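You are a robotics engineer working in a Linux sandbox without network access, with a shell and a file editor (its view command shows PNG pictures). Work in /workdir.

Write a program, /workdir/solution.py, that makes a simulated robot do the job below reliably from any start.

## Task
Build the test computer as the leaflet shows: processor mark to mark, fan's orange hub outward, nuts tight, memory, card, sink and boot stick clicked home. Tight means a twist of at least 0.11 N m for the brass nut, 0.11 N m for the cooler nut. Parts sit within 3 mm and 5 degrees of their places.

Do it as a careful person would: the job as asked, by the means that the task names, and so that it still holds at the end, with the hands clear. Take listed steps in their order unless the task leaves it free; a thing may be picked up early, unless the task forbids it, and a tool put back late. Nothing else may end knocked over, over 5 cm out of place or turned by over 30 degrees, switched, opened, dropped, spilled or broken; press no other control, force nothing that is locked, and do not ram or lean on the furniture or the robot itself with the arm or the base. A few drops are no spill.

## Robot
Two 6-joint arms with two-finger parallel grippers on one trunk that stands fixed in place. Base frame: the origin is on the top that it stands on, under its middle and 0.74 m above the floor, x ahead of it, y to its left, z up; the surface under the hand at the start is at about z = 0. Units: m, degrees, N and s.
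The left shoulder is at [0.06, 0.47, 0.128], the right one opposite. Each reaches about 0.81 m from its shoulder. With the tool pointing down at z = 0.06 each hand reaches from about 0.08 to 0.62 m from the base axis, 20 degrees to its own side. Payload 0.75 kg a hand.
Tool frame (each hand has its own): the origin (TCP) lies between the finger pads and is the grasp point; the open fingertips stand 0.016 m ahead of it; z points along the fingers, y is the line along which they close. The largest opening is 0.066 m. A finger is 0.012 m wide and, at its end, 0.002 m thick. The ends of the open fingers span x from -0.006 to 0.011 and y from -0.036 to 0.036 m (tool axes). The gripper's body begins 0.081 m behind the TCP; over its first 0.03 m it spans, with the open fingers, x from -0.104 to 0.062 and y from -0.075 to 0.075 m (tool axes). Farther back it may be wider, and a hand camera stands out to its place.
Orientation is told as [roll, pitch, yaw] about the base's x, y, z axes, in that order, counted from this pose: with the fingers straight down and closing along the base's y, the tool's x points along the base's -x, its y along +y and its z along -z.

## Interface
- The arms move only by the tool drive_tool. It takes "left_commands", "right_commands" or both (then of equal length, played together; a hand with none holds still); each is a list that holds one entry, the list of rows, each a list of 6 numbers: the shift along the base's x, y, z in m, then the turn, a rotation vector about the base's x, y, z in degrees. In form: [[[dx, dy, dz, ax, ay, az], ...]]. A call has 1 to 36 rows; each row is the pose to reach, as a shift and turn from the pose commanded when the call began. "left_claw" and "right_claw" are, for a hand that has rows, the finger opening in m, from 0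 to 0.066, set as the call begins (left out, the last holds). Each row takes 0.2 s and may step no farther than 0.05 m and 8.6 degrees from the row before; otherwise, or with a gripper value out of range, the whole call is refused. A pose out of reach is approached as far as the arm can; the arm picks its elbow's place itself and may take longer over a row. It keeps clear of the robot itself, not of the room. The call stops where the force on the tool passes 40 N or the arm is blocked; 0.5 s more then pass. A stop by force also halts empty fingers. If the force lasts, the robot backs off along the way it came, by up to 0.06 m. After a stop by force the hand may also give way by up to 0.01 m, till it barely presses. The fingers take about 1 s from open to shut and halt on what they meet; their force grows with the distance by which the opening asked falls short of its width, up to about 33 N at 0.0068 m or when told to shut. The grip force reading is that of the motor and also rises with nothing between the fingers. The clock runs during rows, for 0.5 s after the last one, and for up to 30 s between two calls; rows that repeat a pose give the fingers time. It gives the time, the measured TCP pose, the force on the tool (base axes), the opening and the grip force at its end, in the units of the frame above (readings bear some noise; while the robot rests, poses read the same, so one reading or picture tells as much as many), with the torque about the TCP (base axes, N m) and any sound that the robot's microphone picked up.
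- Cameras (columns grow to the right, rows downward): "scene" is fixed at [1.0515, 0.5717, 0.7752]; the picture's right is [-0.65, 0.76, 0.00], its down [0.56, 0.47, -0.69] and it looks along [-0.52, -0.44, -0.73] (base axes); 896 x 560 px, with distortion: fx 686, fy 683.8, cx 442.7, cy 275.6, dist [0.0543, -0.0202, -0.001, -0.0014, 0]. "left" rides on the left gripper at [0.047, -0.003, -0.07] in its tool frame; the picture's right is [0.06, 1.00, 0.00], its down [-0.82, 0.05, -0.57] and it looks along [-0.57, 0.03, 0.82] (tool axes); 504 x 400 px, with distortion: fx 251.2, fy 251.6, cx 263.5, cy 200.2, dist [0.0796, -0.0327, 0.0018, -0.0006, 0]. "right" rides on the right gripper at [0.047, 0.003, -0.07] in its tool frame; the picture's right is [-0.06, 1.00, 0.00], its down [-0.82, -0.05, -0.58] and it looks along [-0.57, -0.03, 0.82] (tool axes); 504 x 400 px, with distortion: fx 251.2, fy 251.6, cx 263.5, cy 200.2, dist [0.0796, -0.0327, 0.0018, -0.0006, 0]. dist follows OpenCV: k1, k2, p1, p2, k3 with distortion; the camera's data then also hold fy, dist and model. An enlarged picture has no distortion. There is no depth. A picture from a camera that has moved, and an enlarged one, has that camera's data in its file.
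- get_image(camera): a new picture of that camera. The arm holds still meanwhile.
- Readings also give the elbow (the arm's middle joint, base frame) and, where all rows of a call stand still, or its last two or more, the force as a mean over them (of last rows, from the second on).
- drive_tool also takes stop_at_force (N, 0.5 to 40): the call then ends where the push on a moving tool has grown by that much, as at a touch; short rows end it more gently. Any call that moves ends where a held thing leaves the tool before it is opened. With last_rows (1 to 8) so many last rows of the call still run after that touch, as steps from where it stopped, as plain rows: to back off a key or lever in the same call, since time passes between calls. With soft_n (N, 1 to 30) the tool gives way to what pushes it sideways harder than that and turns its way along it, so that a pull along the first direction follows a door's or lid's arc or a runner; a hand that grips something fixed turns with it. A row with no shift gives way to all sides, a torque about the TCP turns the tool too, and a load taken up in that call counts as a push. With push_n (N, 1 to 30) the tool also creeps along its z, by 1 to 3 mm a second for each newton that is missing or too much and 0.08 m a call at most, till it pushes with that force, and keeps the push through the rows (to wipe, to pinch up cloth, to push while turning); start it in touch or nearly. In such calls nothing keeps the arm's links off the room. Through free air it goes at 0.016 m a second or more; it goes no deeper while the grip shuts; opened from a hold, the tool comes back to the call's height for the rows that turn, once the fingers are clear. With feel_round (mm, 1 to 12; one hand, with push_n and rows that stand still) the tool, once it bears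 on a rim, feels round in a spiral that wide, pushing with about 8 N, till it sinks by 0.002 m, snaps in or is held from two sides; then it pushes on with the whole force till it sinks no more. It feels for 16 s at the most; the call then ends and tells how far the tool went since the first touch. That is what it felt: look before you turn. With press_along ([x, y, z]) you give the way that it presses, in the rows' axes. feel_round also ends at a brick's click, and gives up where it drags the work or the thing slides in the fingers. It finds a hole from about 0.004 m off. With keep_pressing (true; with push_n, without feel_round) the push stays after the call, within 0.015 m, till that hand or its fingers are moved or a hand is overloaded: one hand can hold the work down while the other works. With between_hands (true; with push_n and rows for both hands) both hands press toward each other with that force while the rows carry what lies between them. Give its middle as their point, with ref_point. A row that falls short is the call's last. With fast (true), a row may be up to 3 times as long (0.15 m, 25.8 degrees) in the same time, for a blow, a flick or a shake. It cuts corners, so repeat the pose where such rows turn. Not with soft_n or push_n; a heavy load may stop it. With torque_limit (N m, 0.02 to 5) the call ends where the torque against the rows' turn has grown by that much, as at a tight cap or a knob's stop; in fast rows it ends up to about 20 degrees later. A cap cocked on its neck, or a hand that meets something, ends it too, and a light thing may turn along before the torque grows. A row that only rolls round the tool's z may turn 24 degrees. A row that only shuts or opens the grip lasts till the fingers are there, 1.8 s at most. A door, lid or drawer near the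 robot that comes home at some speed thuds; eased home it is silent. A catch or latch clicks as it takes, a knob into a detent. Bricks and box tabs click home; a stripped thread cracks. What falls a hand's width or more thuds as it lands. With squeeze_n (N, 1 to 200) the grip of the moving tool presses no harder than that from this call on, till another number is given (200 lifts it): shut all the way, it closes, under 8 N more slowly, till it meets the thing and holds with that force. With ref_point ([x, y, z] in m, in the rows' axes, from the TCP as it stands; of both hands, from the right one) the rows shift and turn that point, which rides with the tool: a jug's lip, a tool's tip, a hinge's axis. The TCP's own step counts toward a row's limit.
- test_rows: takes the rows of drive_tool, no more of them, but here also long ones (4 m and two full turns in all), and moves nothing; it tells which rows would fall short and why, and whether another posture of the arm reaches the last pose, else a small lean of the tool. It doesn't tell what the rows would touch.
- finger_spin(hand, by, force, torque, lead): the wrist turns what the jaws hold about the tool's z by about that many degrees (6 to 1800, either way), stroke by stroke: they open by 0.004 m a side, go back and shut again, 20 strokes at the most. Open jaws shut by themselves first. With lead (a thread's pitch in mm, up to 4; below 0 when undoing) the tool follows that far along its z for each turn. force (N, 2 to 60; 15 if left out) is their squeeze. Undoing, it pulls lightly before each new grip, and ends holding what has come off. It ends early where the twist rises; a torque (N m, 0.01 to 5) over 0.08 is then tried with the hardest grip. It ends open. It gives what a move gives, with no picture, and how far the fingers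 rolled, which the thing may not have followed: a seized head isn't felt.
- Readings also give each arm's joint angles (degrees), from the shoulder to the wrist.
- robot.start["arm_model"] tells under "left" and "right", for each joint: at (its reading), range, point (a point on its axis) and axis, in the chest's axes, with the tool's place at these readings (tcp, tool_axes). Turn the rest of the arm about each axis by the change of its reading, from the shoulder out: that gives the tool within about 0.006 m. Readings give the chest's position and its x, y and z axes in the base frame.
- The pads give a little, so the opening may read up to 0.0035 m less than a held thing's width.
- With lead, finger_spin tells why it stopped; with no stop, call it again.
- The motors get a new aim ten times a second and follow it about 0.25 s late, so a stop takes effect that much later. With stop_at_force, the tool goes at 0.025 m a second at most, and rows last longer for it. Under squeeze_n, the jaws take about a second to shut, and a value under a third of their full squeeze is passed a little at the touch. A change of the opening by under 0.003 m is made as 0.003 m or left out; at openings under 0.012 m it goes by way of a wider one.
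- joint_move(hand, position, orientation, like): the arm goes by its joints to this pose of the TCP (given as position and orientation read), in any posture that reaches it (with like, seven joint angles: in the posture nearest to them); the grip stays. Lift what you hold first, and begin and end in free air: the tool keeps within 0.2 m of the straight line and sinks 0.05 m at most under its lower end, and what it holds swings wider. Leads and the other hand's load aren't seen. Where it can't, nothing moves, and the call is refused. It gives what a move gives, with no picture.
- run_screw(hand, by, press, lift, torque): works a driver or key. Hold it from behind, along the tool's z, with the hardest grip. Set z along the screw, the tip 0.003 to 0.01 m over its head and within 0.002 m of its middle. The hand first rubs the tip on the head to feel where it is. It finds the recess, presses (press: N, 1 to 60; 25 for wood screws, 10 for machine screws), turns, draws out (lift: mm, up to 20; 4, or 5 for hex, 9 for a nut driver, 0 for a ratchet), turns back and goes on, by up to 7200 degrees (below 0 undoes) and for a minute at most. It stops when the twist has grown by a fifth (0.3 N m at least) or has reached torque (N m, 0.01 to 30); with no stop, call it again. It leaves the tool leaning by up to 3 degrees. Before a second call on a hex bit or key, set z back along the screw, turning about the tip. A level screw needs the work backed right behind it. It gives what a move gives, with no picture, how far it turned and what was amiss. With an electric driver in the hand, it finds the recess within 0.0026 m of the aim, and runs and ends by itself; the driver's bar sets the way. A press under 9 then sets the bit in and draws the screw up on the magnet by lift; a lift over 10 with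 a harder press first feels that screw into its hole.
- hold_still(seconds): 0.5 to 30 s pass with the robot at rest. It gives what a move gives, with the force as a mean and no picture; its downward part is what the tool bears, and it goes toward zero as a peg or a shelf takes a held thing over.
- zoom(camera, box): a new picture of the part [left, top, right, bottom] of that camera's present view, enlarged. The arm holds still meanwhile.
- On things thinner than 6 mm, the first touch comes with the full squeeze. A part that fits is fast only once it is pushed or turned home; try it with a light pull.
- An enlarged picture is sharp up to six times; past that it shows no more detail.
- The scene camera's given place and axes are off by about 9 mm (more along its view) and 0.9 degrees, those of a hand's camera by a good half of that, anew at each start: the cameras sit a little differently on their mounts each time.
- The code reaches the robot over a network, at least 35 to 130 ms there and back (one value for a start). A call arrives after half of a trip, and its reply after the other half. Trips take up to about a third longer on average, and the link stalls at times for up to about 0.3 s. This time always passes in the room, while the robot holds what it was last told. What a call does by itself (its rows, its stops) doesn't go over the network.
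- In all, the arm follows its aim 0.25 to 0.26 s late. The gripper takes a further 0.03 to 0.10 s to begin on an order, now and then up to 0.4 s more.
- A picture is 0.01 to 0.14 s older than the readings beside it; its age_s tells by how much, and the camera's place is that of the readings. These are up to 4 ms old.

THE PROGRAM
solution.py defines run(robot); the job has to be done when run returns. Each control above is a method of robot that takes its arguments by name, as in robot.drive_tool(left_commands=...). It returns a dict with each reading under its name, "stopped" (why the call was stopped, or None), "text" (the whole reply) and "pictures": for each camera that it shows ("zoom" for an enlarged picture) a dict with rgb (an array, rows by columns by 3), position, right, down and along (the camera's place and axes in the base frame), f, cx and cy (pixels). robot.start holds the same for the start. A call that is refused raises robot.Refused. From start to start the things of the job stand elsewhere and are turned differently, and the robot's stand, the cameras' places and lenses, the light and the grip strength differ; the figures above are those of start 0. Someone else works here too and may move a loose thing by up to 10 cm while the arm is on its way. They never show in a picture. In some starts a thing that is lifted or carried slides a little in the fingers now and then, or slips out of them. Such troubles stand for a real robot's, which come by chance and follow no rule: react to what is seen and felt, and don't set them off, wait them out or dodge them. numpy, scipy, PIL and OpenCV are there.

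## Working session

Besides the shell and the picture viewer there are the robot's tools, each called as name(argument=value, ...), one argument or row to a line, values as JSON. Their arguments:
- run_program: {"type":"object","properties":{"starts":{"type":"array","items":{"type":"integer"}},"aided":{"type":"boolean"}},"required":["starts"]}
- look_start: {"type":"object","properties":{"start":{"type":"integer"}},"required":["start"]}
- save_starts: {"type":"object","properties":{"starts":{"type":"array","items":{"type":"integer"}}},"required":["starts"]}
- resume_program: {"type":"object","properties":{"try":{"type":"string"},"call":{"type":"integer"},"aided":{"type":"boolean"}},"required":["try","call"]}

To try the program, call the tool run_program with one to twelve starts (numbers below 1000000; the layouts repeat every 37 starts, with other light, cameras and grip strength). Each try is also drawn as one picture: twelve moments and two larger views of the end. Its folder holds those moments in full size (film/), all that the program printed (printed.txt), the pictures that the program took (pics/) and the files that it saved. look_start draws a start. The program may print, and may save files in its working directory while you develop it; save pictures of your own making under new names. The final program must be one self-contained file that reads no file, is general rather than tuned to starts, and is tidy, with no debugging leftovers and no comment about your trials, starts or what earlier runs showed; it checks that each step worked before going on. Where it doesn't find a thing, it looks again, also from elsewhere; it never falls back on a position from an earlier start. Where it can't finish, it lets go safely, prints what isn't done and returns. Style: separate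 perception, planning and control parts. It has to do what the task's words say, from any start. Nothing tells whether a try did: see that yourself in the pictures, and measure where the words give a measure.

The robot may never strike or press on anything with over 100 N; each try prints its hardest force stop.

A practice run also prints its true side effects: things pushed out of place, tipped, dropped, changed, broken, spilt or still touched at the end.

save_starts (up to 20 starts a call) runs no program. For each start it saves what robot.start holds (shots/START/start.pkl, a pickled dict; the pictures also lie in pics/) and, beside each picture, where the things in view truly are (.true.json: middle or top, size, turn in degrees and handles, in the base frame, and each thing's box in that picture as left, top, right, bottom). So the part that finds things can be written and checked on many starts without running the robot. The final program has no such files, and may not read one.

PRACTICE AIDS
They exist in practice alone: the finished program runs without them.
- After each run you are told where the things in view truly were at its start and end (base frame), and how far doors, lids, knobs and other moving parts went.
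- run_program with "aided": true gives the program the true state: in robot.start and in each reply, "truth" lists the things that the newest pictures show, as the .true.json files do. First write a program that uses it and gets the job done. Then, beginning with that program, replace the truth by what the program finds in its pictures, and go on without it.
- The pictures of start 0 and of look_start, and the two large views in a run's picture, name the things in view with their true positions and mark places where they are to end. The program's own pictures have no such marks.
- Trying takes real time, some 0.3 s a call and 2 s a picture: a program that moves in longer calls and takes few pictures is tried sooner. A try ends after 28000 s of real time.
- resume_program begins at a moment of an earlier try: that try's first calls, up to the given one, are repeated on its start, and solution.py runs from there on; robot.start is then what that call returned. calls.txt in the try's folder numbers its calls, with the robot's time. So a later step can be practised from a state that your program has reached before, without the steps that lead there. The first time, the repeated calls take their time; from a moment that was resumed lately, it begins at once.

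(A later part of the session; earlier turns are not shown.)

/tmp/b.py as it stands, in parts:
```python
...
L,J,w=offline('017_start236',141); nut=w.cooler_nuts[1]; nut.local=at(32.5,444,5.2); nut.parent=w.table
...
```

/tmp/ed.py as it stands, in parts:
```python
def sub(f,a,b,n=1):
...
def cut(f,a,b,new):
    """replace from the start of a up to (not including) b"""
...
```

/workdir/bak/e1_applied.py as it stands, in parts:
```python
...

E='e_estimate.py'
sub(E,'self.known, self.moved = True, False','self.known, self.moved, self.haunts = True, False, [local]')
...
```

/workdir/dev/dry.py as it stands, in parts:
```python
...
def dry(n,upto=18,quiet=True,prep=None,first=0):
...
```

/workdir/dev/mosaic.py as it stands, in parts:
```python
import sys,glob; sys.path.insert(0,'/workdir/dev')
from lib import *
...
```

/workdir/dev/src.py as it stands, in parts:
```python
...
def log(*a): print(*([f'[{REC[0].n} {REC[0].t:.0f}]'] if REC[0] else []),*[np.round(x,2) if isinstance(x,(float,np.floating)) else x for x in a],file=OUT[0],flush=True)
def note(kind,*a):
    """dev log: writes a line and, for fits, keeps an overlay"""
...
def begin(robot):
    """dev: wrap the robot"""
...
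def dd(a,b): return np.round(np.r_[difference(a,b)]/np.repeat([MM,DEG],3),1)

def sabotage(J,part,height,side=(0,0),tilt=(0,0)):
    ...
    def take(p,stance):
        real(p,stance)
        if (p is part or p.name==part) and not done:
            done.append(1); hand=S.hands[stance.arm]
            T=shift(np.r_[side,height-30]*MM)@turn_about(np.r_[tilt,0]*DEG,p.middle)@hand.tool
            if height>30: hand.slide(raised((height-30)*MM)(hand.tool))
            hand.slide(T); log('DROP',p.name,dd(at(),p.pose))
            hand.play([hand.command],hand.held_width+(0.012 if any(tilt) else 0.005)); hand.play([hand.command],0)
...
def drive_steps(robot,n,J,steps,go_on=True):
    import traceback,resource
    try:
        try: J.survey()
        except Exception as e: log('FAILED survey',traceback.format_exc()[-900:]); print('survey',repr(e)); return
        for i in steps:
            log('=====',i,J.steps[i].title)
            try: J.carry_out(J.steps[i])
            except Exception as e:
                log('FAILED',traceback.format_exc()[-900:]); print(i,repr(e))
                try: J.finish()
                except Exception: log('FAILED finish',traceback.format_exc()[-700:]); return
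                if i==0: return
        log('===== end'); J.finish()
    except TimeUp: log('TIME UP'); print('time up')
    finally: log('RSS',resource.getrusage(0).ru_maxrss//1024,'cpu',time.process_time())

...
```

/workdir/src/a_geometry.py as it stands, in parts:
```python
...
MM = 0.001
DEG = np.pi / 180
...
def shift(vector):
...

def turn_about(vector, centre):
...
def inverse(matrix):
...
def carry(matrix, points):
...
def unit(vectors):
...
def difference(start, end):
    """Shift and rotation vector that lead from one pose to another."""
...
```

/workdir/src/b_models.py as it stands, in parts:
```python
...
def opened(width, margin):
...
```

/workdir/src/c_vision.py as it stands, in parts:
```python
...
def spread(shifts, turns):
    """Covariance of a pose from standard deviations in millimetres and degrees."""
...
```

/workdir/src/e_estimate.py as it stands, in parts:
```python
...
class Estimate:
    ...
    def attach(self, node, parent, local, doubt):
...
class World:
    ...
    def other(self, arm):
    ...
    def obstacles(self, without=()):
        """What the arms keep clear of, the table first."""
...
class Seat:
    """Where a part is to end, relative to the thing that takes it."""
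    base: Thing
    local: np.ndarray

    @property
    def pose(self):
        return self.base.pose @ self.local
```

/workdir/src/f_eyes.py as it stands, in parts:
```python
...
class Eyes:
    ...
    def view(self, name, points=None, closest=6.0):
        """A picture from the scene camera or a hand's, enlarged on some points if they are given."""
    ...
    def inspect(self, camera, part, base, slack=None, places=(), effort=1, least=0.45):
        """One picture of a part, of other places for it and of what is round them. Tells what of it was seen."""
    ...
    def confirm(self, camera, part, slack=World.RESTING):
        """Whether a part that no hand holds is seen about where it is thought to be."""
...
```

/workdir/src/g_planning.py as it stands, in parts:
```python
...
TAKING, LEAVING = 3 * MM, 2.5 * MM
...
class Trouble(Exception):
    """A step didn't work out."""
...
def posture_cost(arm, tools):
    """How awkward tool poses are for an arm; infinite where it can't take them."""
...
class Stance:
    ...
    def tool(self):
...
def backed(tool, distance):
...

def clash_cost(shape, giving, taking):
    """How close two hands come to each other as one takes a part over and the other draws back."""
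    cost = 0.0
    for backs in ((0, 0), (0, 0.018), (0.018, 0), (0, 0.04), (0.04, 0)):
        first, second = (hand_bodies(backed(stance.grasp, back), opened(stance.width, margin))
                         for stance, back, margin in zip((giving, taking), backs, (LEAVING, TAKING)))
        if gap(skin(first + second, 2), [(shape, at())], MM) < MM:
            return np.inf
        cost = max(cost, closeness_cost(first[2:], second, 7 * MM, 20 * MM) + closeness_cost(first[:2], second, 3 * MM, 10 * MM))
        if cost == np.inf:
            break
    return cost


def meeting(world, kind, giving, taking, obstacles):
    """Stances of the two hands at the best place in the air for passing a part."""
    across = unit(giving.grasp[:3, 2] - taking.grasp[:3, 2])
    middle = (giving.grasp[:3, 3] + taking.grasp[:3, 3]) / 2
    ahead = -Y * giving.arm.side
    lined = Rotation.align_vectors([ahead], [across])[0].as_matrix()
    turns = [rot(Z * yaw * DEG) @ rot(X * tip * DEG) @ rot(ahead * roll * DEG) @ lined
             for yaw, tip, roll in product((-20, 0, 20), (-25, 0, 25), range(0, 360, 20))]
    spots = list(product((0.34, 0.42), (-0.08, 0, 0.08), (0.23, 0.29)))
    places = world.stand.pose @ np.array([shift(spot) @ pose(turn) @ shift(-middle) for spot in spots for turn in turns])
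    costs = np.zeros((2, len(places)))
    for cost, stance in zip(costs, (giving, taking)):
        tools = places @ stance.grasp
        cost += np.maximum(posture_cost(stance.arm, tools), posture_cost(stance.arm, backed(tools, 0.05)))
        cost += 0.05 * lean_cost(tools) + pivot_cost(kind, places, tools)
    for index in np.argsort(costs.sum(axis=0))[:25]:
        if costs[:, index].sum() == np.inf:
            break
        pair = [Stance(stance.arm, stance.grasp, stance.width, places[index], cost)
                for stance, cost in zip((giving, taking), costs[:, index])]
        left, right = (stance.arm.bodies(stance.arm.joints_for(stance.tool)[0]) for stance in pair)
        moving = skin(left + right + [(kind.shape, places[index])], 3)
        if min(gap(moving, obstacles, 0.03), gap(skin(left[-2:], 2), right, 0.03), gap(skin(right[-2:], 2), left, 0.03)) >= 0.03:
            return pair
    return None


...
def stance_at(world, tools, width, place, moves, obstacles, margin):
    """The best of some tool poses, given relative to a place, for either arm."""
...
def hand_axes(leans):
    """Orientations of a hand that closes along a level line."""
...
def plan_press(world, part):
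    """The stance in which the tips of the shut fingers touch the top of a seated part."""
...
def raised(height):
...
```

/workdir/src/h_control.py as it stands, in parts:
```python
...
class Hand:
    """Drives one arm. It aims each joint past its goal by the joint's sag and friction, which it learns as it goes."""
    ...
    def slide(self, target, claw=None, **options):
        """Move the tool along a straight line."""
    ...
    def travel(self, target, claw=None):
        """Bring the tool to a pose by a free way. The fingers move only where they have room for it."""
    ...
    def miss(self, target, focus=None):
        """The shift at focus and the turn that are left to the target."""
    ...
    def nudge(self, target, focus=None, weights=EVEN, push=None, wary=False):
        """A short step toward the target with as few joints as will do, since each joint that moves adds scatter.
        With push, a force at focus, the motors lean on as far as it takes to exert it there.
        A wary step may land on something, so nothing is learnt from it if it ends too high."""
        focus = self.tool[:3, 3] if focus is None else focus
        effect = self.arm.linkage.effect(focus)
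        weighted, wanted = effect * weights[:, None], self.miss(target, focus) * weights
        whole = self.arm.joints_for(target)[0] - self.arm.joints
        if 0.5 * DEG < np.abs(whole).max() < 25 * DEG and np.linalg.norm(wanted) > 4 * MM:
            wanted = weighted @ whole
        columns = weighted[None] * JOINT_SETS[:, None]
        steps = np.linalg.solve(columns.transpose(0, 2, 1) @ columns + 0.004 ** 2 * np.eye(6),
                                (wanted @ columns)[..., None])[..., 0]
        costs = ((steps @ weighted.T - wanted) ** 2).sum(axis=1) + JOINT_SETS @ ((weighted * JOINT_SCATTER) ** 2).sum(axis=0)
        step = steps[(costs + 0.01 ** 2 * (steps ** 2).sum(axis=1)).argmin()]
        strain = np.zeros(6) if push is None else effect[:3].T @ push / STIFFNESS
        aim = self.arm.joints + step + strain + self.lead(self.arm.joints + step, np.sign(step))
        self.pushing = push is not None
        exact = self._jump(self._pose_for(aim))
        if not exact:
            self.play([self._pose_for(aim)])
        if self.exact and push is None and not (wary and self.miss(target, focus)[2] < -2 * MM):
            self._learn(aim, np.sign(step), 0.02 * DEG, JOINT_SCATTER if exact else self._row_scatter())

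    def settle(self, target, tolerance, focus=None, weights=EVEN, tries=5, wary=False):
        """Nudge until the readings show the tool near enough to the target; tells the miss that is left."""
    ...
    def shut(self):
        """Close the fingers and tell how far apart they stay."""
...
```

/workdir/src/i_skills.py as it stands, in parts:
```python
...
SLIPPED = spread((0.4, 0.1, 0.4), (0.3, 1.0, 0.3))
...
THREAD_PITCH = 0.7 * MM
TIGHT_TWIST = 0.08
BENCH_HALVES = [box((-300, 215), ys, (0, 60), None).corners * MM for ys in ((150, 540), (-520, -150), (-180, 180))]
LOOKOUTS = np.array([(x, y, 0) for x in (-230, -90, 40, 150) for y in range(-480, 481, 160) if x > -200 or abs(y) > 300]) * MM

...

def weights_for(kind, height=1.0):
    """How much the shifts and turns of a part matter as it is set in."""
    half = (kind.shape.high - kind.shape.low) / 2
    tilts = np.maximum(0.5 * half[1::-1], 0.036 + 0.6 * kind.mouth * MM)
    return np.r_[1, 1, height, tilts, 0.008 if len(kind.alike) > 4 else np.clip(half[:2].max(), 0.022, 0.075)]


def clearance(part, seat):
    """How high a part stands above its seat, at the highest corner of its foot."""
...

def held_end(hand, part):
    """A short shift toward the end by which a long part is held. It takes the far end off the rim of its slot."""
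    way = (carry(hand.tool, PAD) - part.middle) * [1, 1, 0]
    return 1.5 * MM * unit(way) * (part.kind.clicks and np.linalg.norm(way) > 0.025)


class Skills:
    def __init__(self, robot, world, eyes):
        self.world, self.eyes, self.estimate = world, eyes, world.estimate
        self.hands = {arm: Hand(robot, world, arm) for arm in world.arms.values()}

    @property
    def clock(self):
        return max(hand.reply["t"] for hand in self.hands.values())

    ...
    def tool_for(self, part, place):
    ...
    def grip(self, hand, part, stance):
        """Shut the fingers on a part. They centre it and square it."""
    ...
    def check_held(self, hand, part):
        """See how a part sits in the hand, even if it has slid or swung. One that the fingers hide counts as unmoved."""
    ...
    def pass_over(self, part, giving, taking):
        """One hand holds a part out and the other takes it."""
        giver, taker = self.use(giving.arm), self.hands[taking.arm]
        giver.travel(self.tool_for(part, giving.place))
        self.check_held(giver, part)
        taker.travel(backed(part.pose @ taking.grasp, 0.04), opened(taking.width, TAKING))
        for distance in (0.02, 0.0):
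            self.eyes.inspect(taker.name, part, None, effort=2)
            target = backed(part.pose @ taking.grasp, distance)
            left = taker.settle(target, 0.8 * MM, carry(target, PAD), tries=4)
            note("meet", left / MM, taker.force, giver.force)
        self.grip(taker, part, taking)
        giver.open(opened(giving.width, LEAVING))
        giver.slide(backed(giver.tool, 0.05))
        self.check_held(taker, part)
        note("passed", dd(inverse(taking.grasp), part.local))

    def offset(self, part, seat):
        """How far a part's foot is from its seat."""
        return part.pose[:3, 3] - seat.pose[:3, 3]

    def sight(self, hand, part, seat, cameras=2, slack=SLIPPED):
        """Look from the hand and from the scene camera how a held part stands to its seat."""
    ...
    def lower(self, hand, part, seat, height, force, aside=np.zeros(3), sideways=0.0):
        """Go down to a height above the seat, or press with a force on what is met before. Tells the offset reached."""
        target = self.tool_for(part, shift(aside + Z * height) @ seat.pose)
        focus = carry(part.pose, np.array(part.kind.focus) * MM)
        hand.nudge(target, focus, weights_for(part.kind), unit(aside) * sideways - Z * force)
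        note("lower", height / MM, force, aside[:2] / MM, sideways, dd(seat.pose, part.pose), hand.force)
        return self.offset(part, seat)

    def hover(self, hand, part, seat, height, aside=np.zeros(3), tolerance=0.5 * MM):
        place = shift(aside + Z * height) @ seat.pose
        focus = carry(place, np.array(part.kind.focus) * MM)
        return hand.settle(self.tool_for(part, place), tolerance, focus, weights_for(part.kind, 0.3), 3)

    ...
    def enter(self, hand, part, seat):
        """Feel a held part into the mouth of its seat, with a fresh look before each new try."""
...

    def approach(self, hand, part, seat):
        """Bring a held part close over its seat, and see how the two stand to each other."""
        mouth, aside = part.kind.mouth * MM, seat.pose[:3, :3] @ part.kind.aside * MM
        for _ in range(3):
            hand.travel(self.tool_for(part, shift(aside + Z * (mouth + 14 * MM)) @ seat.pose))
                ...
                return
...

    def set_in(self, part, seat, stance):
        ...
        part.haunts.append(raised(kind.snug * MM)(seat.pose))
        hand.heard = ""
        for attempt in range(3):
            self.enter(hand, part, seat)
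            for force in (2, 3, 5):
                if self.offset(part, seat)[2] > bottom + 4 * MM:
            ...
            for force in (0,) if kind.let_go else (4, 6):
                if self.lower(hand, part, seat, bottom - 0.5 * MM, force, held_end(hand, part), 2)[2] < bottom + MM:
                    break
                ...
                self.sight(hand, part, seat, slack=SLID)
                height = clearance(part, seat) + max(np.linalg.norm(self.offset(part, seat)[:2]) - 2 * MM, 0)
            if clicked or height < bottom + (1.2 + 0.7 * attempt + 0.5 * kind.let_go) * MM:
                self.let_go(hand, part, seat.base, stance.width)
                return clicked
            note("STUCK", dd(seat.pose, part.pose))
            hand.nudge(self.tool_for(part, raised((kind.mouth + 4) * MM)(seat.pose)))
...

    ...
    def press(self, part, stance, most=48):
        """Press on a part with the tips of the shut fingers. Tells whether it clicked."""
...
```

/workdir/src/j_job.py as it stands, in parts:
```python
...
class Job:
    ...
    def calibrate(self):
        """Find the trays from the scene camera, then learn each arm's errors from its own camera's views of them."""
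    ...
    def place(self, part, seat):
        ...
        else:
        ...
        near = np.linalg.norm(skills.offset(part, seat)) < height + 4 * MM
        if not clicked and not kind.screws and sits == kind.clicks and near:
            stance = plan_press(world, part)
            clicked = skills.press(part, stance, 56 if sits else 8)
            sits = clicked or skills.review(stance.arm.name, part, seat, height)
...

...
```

```bash
cd /workdir; cat > /tmp/e.py <<'E'
from ed import *
sub('e_estimate.py','''    """Where a part is to end, relative to the thing that takes it."""
    base: Thing
    local: np.ndarray

    @property
    def pose(self):
        return self.base.pose @ self.local
''','''    """Where a part is to end, relative to the thing that takes it. The heel is the point of its foot that goes in first."""
    base: Thing
    local: np.ndarray
    heel: np.ndarray = field(default_factory=lambda: np.zeros(3))

    @property
    def pose(self):
        return self.base.pose @ self.local

    @property
    def heelward(self):
        return unit(self.pose[:3, :3] @ self.heel)

    def slanted(self, angle, ahead=0.0):
        """The seat for a part whose heel lies somewhat ahead of its place while its other end is still raised."""
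        back = unit(self.heel)
        return replace(self, local=self.local @ shift(-back * ahead) @ turn_about(np.cross(Z, back) * angle, self.heel))
''')
f='i_skills.py'
sub(f,'''def weights_for(kind, height=1.0):
    """How much the shifts and turns of a part matter as it is set in."""
    half = (kind.shape.high - kind.shape.low) / 2
    tilts = np.maximum(0.5 * half[1::-1], 0.036 + 0.6 * kind.mouth * MM)
    return np.r_[1, 1, height, tilts, 0.008 if len(kind.alike) > 4 else np.clip(half[:2].max(), 0.022, 0.075)]
''','''def weights_for(kind, seat, height=1.0):
    """How much the shifts and turns of a part matter as it is set in."""
    half = (kind.shape.high - kind.shape.low) / 2
    tilts = np.maximum(0.5 * half[1::-1], 0.036 + 0.6 * kind.mouth * MM)
    spin = 0.008 if len(kind.alike) > 4 else np.clip(half[:2].max(), 0.022, 0.075)
    return np.r_[1, 1, height, tilts, spin + 0.6 * np.linalg.norm(seat.heel)]
''')
cut(f,'def held_end(hand, part):','class Skills:','''def heel_of(part):
    """A memory stick that is held near one end goes in with that end first, since a touch on the other would swing it."""
    along = carry(inverse(part.local), PAD)[0]
    return X * np.sign(along) * part.shape.high[0] * (part.kind is MEMORY and abs(along) > 0.022)


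''')
sub(f,'TIGHT_TWIST = 0.08\n','TIGHT_TWIST = 0.08\nSLANT = 3 * DEG\n')
sub(f,'''        return part.pose[:3, 3] - seat.pose[:3, 3]''','''        return carry(part.pose, seat.heel) - carry(seat.pose, seat.heel)''')
sub(f,'''        focus = carry(part.pose, np.array(part.kind.focus) * MM)
        hand.nudge(target, focus, weights_for(part.kind), unit(aside) * sideways - Z * force)''','''        focus = carry(part.pose, np.array(part.kind.focus) * MM + seat.heel)
        hand.nudge(target, focus, weights_for(part.kind, seat), unit(aside) * sideways - Z * force)''')
sub(f,'''        focus = carry(place, np.array(part.kind.focus) * MM)
        return hand.settle(self.tool_for(part, place), tolerance, focus, weights_for(part.kind, 0.3), 3)''','''        focus = carry(place, np.array(part.kind.focus) * MM + seat.heel)
        return hand.settle(self.tool_for(part, place), tolerance, focus, weights_for(part.kind, seat, 0.3), 3)''')
sub(f,'''    def approach(self, hand, part, seat):''','''    def lay_in(self, hand, part, seat):
        """Draw a stick whose heel is in its slot against the slot's end, and line it up before its other end goes down."""
        back = 1.2 * MM * seat.heelward
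        self.lower(hand, part, seat.slanted(SLANT), 1.5 * MM, 0, back, 1)
        self.sight(hand, part, seat, slack=4 * SLIPPED)
        for _ in range(3):
            offset = self.lower(hand, part, seat.slanted(0.7 * SLANT), 1.2 * MM, 0, back, 1)
            if offset @ seat.heelward > -0.3 * MM and abs(difference(seat.pose, part.pose)[1][2]) < 0.2 * DEG:
                break
        self.lower(hand, part, seat.slanted(0.2 * SLANT), 0.7 * MM, 1, back, 1)

    def approach(self, hand, part, seat):''')
sub(f,'''        hand.heard = ""
        for attempt in range(3):
            self.enter(hand, part, seat)
''','''        hand.heard, seat = "", replace(seat, heel=heel_of(part))
        for attempt in range(3):
            self.enter(hand, part, seat.slanted(SLANT, MM))
            if seat.heel.any():
                self.lay_in(hand, part, seat)
''')
sub(f,'force, held_end(hand, part), 2)[2]','force, MM * seat.heelward, 1.5)[2]')
sub(f,'''                height = clearance(part, seat) + max(np.linalg.norm(self.offset(part, seat)[:2]) - 2 * MM, 0)
''','''                height = clearance(part, seat) + max(np.linalg.norm(self.offset(part, seat)[:2]) - 2 * MM, 0)
                if height > bottom + 2 * MM and seat.heel.any() and np.linalg.norm(self.offset(part, seat) * [0.5, 1, 1]) < 2.5 * MM:
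                    self.lay_in(hand, part, seat)
                    height = bottom
''')
cut(f,'''        taker.travel(backed(part.pose @ taking.grasp, 0.04), opened(taking.width, TAKING))''','''        self.grip(taker, part, taking)''','''        taker.travel(backed(part.pose @ taking.grasp, 0.04), meeting_opening(part.shape, giving, taking))
        for _ in range(3):
            for distance in (0.02, 0.0):
                self.eyes.inspect(taker.name, part, None, effort=2)
                target = backed(part.pose @ taking.grasp, distance)
                left = taker.settle(target, 0.8 * MM, carry(target, PAD), tries=3, wary=True)
                note("meet", left / MM, taker.arm.opening / MM, taker.force, giver.force)
            if left < 2.5 * MM:
                break
            taker.nudge(backed(target, 0.025))
            self.check_held(giver, part)
            self.eyes.inspect("scene", part, None, effort=2)
        else:
            taker.slide(backed(taker.tool, 0.03))
            raise Trouble(f"the hands don't meet at the {part.name}")
''')
sub('g_planning.py','def clash_cost(shape, giving, taking):','def clash_cost(shape, giving, taking, room=TAKING):')
sub('g_planning.py','backs, (LEAVING, TAKING)))','backs, (LEAVING, room)))')
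sub('g_planning.py','''def meeting(world, kind, giving, taking, obstacles):''','''def meeting_opening(shape, giving, taking):
    """The widest opening of the taking hand that brings the hands hardly closer to each other."""
    least = clash_cost(shape, giving, taking)
    margins = (margin for margin in np.array([9, 7, 5]) * MM if clash_cost(shape, giving, taking, margin) < least + 1)
    return opened(taking.width, next(margins, TAKING))


def meeting(world, kind, giving, taking, obstacles):''')
sub('h_control.py','''        A wary step may land on something, so nothing is learnt from it if it ends too high."""
        focus = self.tool[:3, 3] if focus is None else focus
        effect = self.arm.linkage.effect(focus)
''','''        A wary step may land on something, so nothing is learnt from it if it ends short."""
        focus = self.tool[:3, 3] if focus is None else focus
        effect, way = self.arm.linkage.effect(focus), unit(self.miss(target, focus)[:3])
''')
sub('h_control.py','not (wary and self.miss(target, focus)[2] < -2 * MM)','not (wary and self.miss(target, focus)[:3] @ way > 2 * MM)')
sub('j_job.py','''        if not clicked and not kind.screws and sits == kind.clicks and near:
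            stance = plan_press(world, part)
            clicked = skills.press(part, stance, 56 if sits else 8)''','''        if not clicked and not kind.screws and (sits == kind.clicks or kind is MEMORY) and near:
            stance = plan_press(world, part)
            clicked = skills.press(part, stance, 56 if kind.clicks else 8)''')
E
./py /tmp/e.py; grep -n -A3 "^def unit" src/a_geometry.py; cat dev/dry.py | head -70
```

```text
60:def unit(vectors):
61-    return vectors / (np.linalg.norm(vectors, axis=-1, keepdims=True) + 1e-12)
62-
63-
"""kinematic dry run of the whole job: perfect arms, no pictures"""
import src,resource
from src import *
def dry(n,upto=18,quiet=True,prep=None,first=0):
    S=start(n)
    class R: start=S
    J=Job(R,S); w=J.world; sk=J.skills
    T=json.load(open(f'/workdir/shots/{n%37}/pics/000_scene.true.json'))['things']; F=next(t for t in T if t['name']=='test frame')
    w.stand.local=inverse(at(F['centre'][0]*1e3,F['centre'][1]*1e3,0,F['yaw']-90))
    from_truth(w,n)
    for p in w.parts:
        if p.local[2,3]==0 and abs(p.local[0,3]-.06)<1e-6:
            p.local=next(at(x,y,4) for x,y in[(145,222),(145,259),(145,296),(145,333),(145,370),(90,300),(110,420)] if all(np.linalg.norm(q.local[:2,3]-np.array([x,y])*MM)>.025 for q in w.parts if q is not p))
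        p.known=True
    def search(s,p,r): raise Missing('search')
    Skills.search=search
    msgs=[]
    def note_(kind,*a):
        if kind in('ROUTE','travel','STROKE','TROUBLE','SWING'): msgs.append((kind,)+a)
    src.note=note_
    def put(h,j,claw=None):
        h.arm.linkage.place(np.array(j))
        if claw is not None: h.arm.opening=claw if claw>0 else getattr(h,'want',0)
        return True
    Hand.follow=lambda h,wp,claw=None,**k: put(h,wp[-1],claw)
    Hand.nudge=lambda h,t,*a,**k: put(h,h.arm.joints_for(t)[0])
    Hand.play=lambda h,c,claw=None,**k: put(h,h.arm.joints,claw)
    Hand._jump=lambda h,c: True
    Hand.haul=lambda h,t: h.nudge(t)
    Hand.heard_click=True
    if not hasattr(Skills,'grip0'): Skills.grip0=Skills.grip
    def grip(s,hand,part,stance): hand.want=stance.width; Skills.grip0(s,hand,part,stance); hand.want=0
    Skills.grip=grip
    def swivel(s,hand,tools,claw,before,after=0): put(hand,hand.arm.joints_for(tools)[0][-1],claw or .0157); hand.reply={**hand.reply,hand.name+'_torque':[0,0,.15*after]}
    Skills.swivel=swivel
    Skills.examine=lambda s,p:True
    E=J.eyes; E.inspect=lambda *a,**k:(True,True); E.confirm=E.measure=E.tell_apart=E.find_frame=E.view=lambda *a,**k:True
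    for a in w.arms.values(): sk.rest(a)
    d=plan_drag(w)
    if d: sk.drag_frame(*d)
    out=[]
    for i,step in enumerate(J.steps[:upto]):
        if i<first:
            p=next(p for p in step.parts if p not in J.seated); p.parent,p.local=step.seat.base,step.seat.local; J.seated[p]=step.seat; continue
        if prep and i==first: prep(J)
        t=time.process_time(); msgs.clear()
        try: J.carry_out(step)
        except Trouble as e: msgs.append(('FAIL',str(e)))
        r='+'.join(''.join(f'{a}{c}' for a,c,_ in m[2])+('a' if m[3] else '') for m in msgs if m[0]=='ROUTE')
        tr=[round(m[3]) for m in msgs if m[0]=='travel' and m[3]>2]
        out.append(f'{i}:{r} {time.process_time()-t:.0f}s'+(f' T{tr}' if tr else '')+''.join(f' !!{m[1]}' for m in msgs if m[0] in('TROUBLE','FAIL'))[:150])
    return J,out
if __name__=='__main__':
    for n in map(int,sys.argv[1:]):
        J,out=dry(n); print(n,' | '.join(out),'RSS',resource.getrusage(0).ru_maxrss//1024,flush=True)
```

```bash
cd /workdir; cat > solution.py <<'E'
import sys; sys.path.insert(0,'/workdir/dev')
from src import *
PLAN={265:[0,5,7,11,12],266:[0,5,7,11,12],259:[0,11,12,3,4],271:[0,5,7,10,11,12],267:[0,11,12,15,13],262:[0,11,12,4,3],264:[0,5,7,11,12],269:[0,11,12,3,15]}
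def wedge(robot,n,J):
    J.calibrate(); w,S=J.world,J.skills
    nut=[p for p in w.cooler_nuts if not p.known or p.pose[1,3]>.43][0]
    w.estimate.attach(nut,w.table,at(32.5,443.5,5.2),spread((1,1,1),(3,6,1))); nut.known=nut.moved=True
    arm=w.arms['left']; hand=S.use(arm)
    tools=[pose(axes,np.array([0,0,.0065])-axes@PAD) for axes in hand_axes(np.arange(-40,41,10)) if abs(axes[1,1])>.99]
    st=stance_at(w,tools,15.7*MM,nut.pose,[raised(0),raised(.02)],w.obstacles([nut,w.table]),TAKING)
    log('stance',st.cost,st.tool[:3,1],st.tool[:3,2])
    hand.travel(raised(.03)(st.tool),.028); J.eyes.confirm('left',nut); log('nut',dd(at(),nut.pose))
    T=shift((nut.middle-np.array([.0325,.4435,0]))*[1,1,0])@st.tool
    hand.settle(raised(.012)(T),MM); hand.nudge(T,wary=True); hand.settle(T,.7*MM,tries=2,wary=True); log('at',hand.miss(T)/MM); log('go shut',hand.shut()/MM)
    T0=hand.tool.copy(); c=carry(T0,PAD)*[1,1,0]+.009*Z; base=np.array(hand.reply['left_torque'])
    def go(axis,deg,lift,centre=c,look=True):
        T=raised(lift*MM)(turn_about(axis*deg*DEG,centre)@T0)
        if not np.isfinite(posture_cost(arm,T)): log('unreach',deg)
        hand.slide(T,free=False,longest=10*MM,shortest=4*MM)
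        log('go',deg,lift,hand.miss(T)/np.repeat([MM,DEG],3),hand.force,np.array(hand.reply['left_torque'])-base,arm.opening/MM)
        if look: J.eyes.view('scene',c+.03*box((-1,1),(-1,1),(0,1),None).corners)
    if n==421:
        for a,l in ((-15,1),(-30,2),(-45,4),(-55,7),(0,8)): go(X,a,l)
    if n==458:
        for a,l in ((15,1),(30,2),(45,4),(55,7),(0,8)): go(X,a,l)
    if n==495:
        for k,a in enumerate((20,-20,25,-25,30,-30,30,-30,0)): go(X,a,3+k*.7)
    if n==532:
        go(Y,0,7); robot.hold_still(seconds=20); go(Y,0,7.5)
        for k,a in enumerate((20,-20,20,-20,0)): go(Y,a,8)
        for k,a in enumerate((20,-20,20,-20,0)): go(Z,a,8)
    go(Y,0,16); J.eyes.view('left')
def run(robot):
    robot,n,J=begin(robot); robot.cap=470
    say=sys.stdout; sys.stdout=OUT[0]
    if n not in PLAN:
        try: wedge(robot,n,J)
        except Exception: log(__import__('traceback').format_exc())
        sys.stdout=say; return
    steps=PLAN[n]
    try: drive_steps(robot,n,J,steps)
    finally: sys.stdout=say
    print('not done',[i for i in steps if J.steps[i] not in J.done])
E
cat > /tmp/d.py <<'E'
from dry import *
Hand.heard_click=True
J,out=dry(6,13,first=11); print(out)
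import src
E
time ./py /tmp/d.py
```

```text
['11:l6l2r2r4a 2s', '12:l5l2r2r3a 2s']
real	0m5.505s
user	0m5.314s
sys	0m0.140s
```

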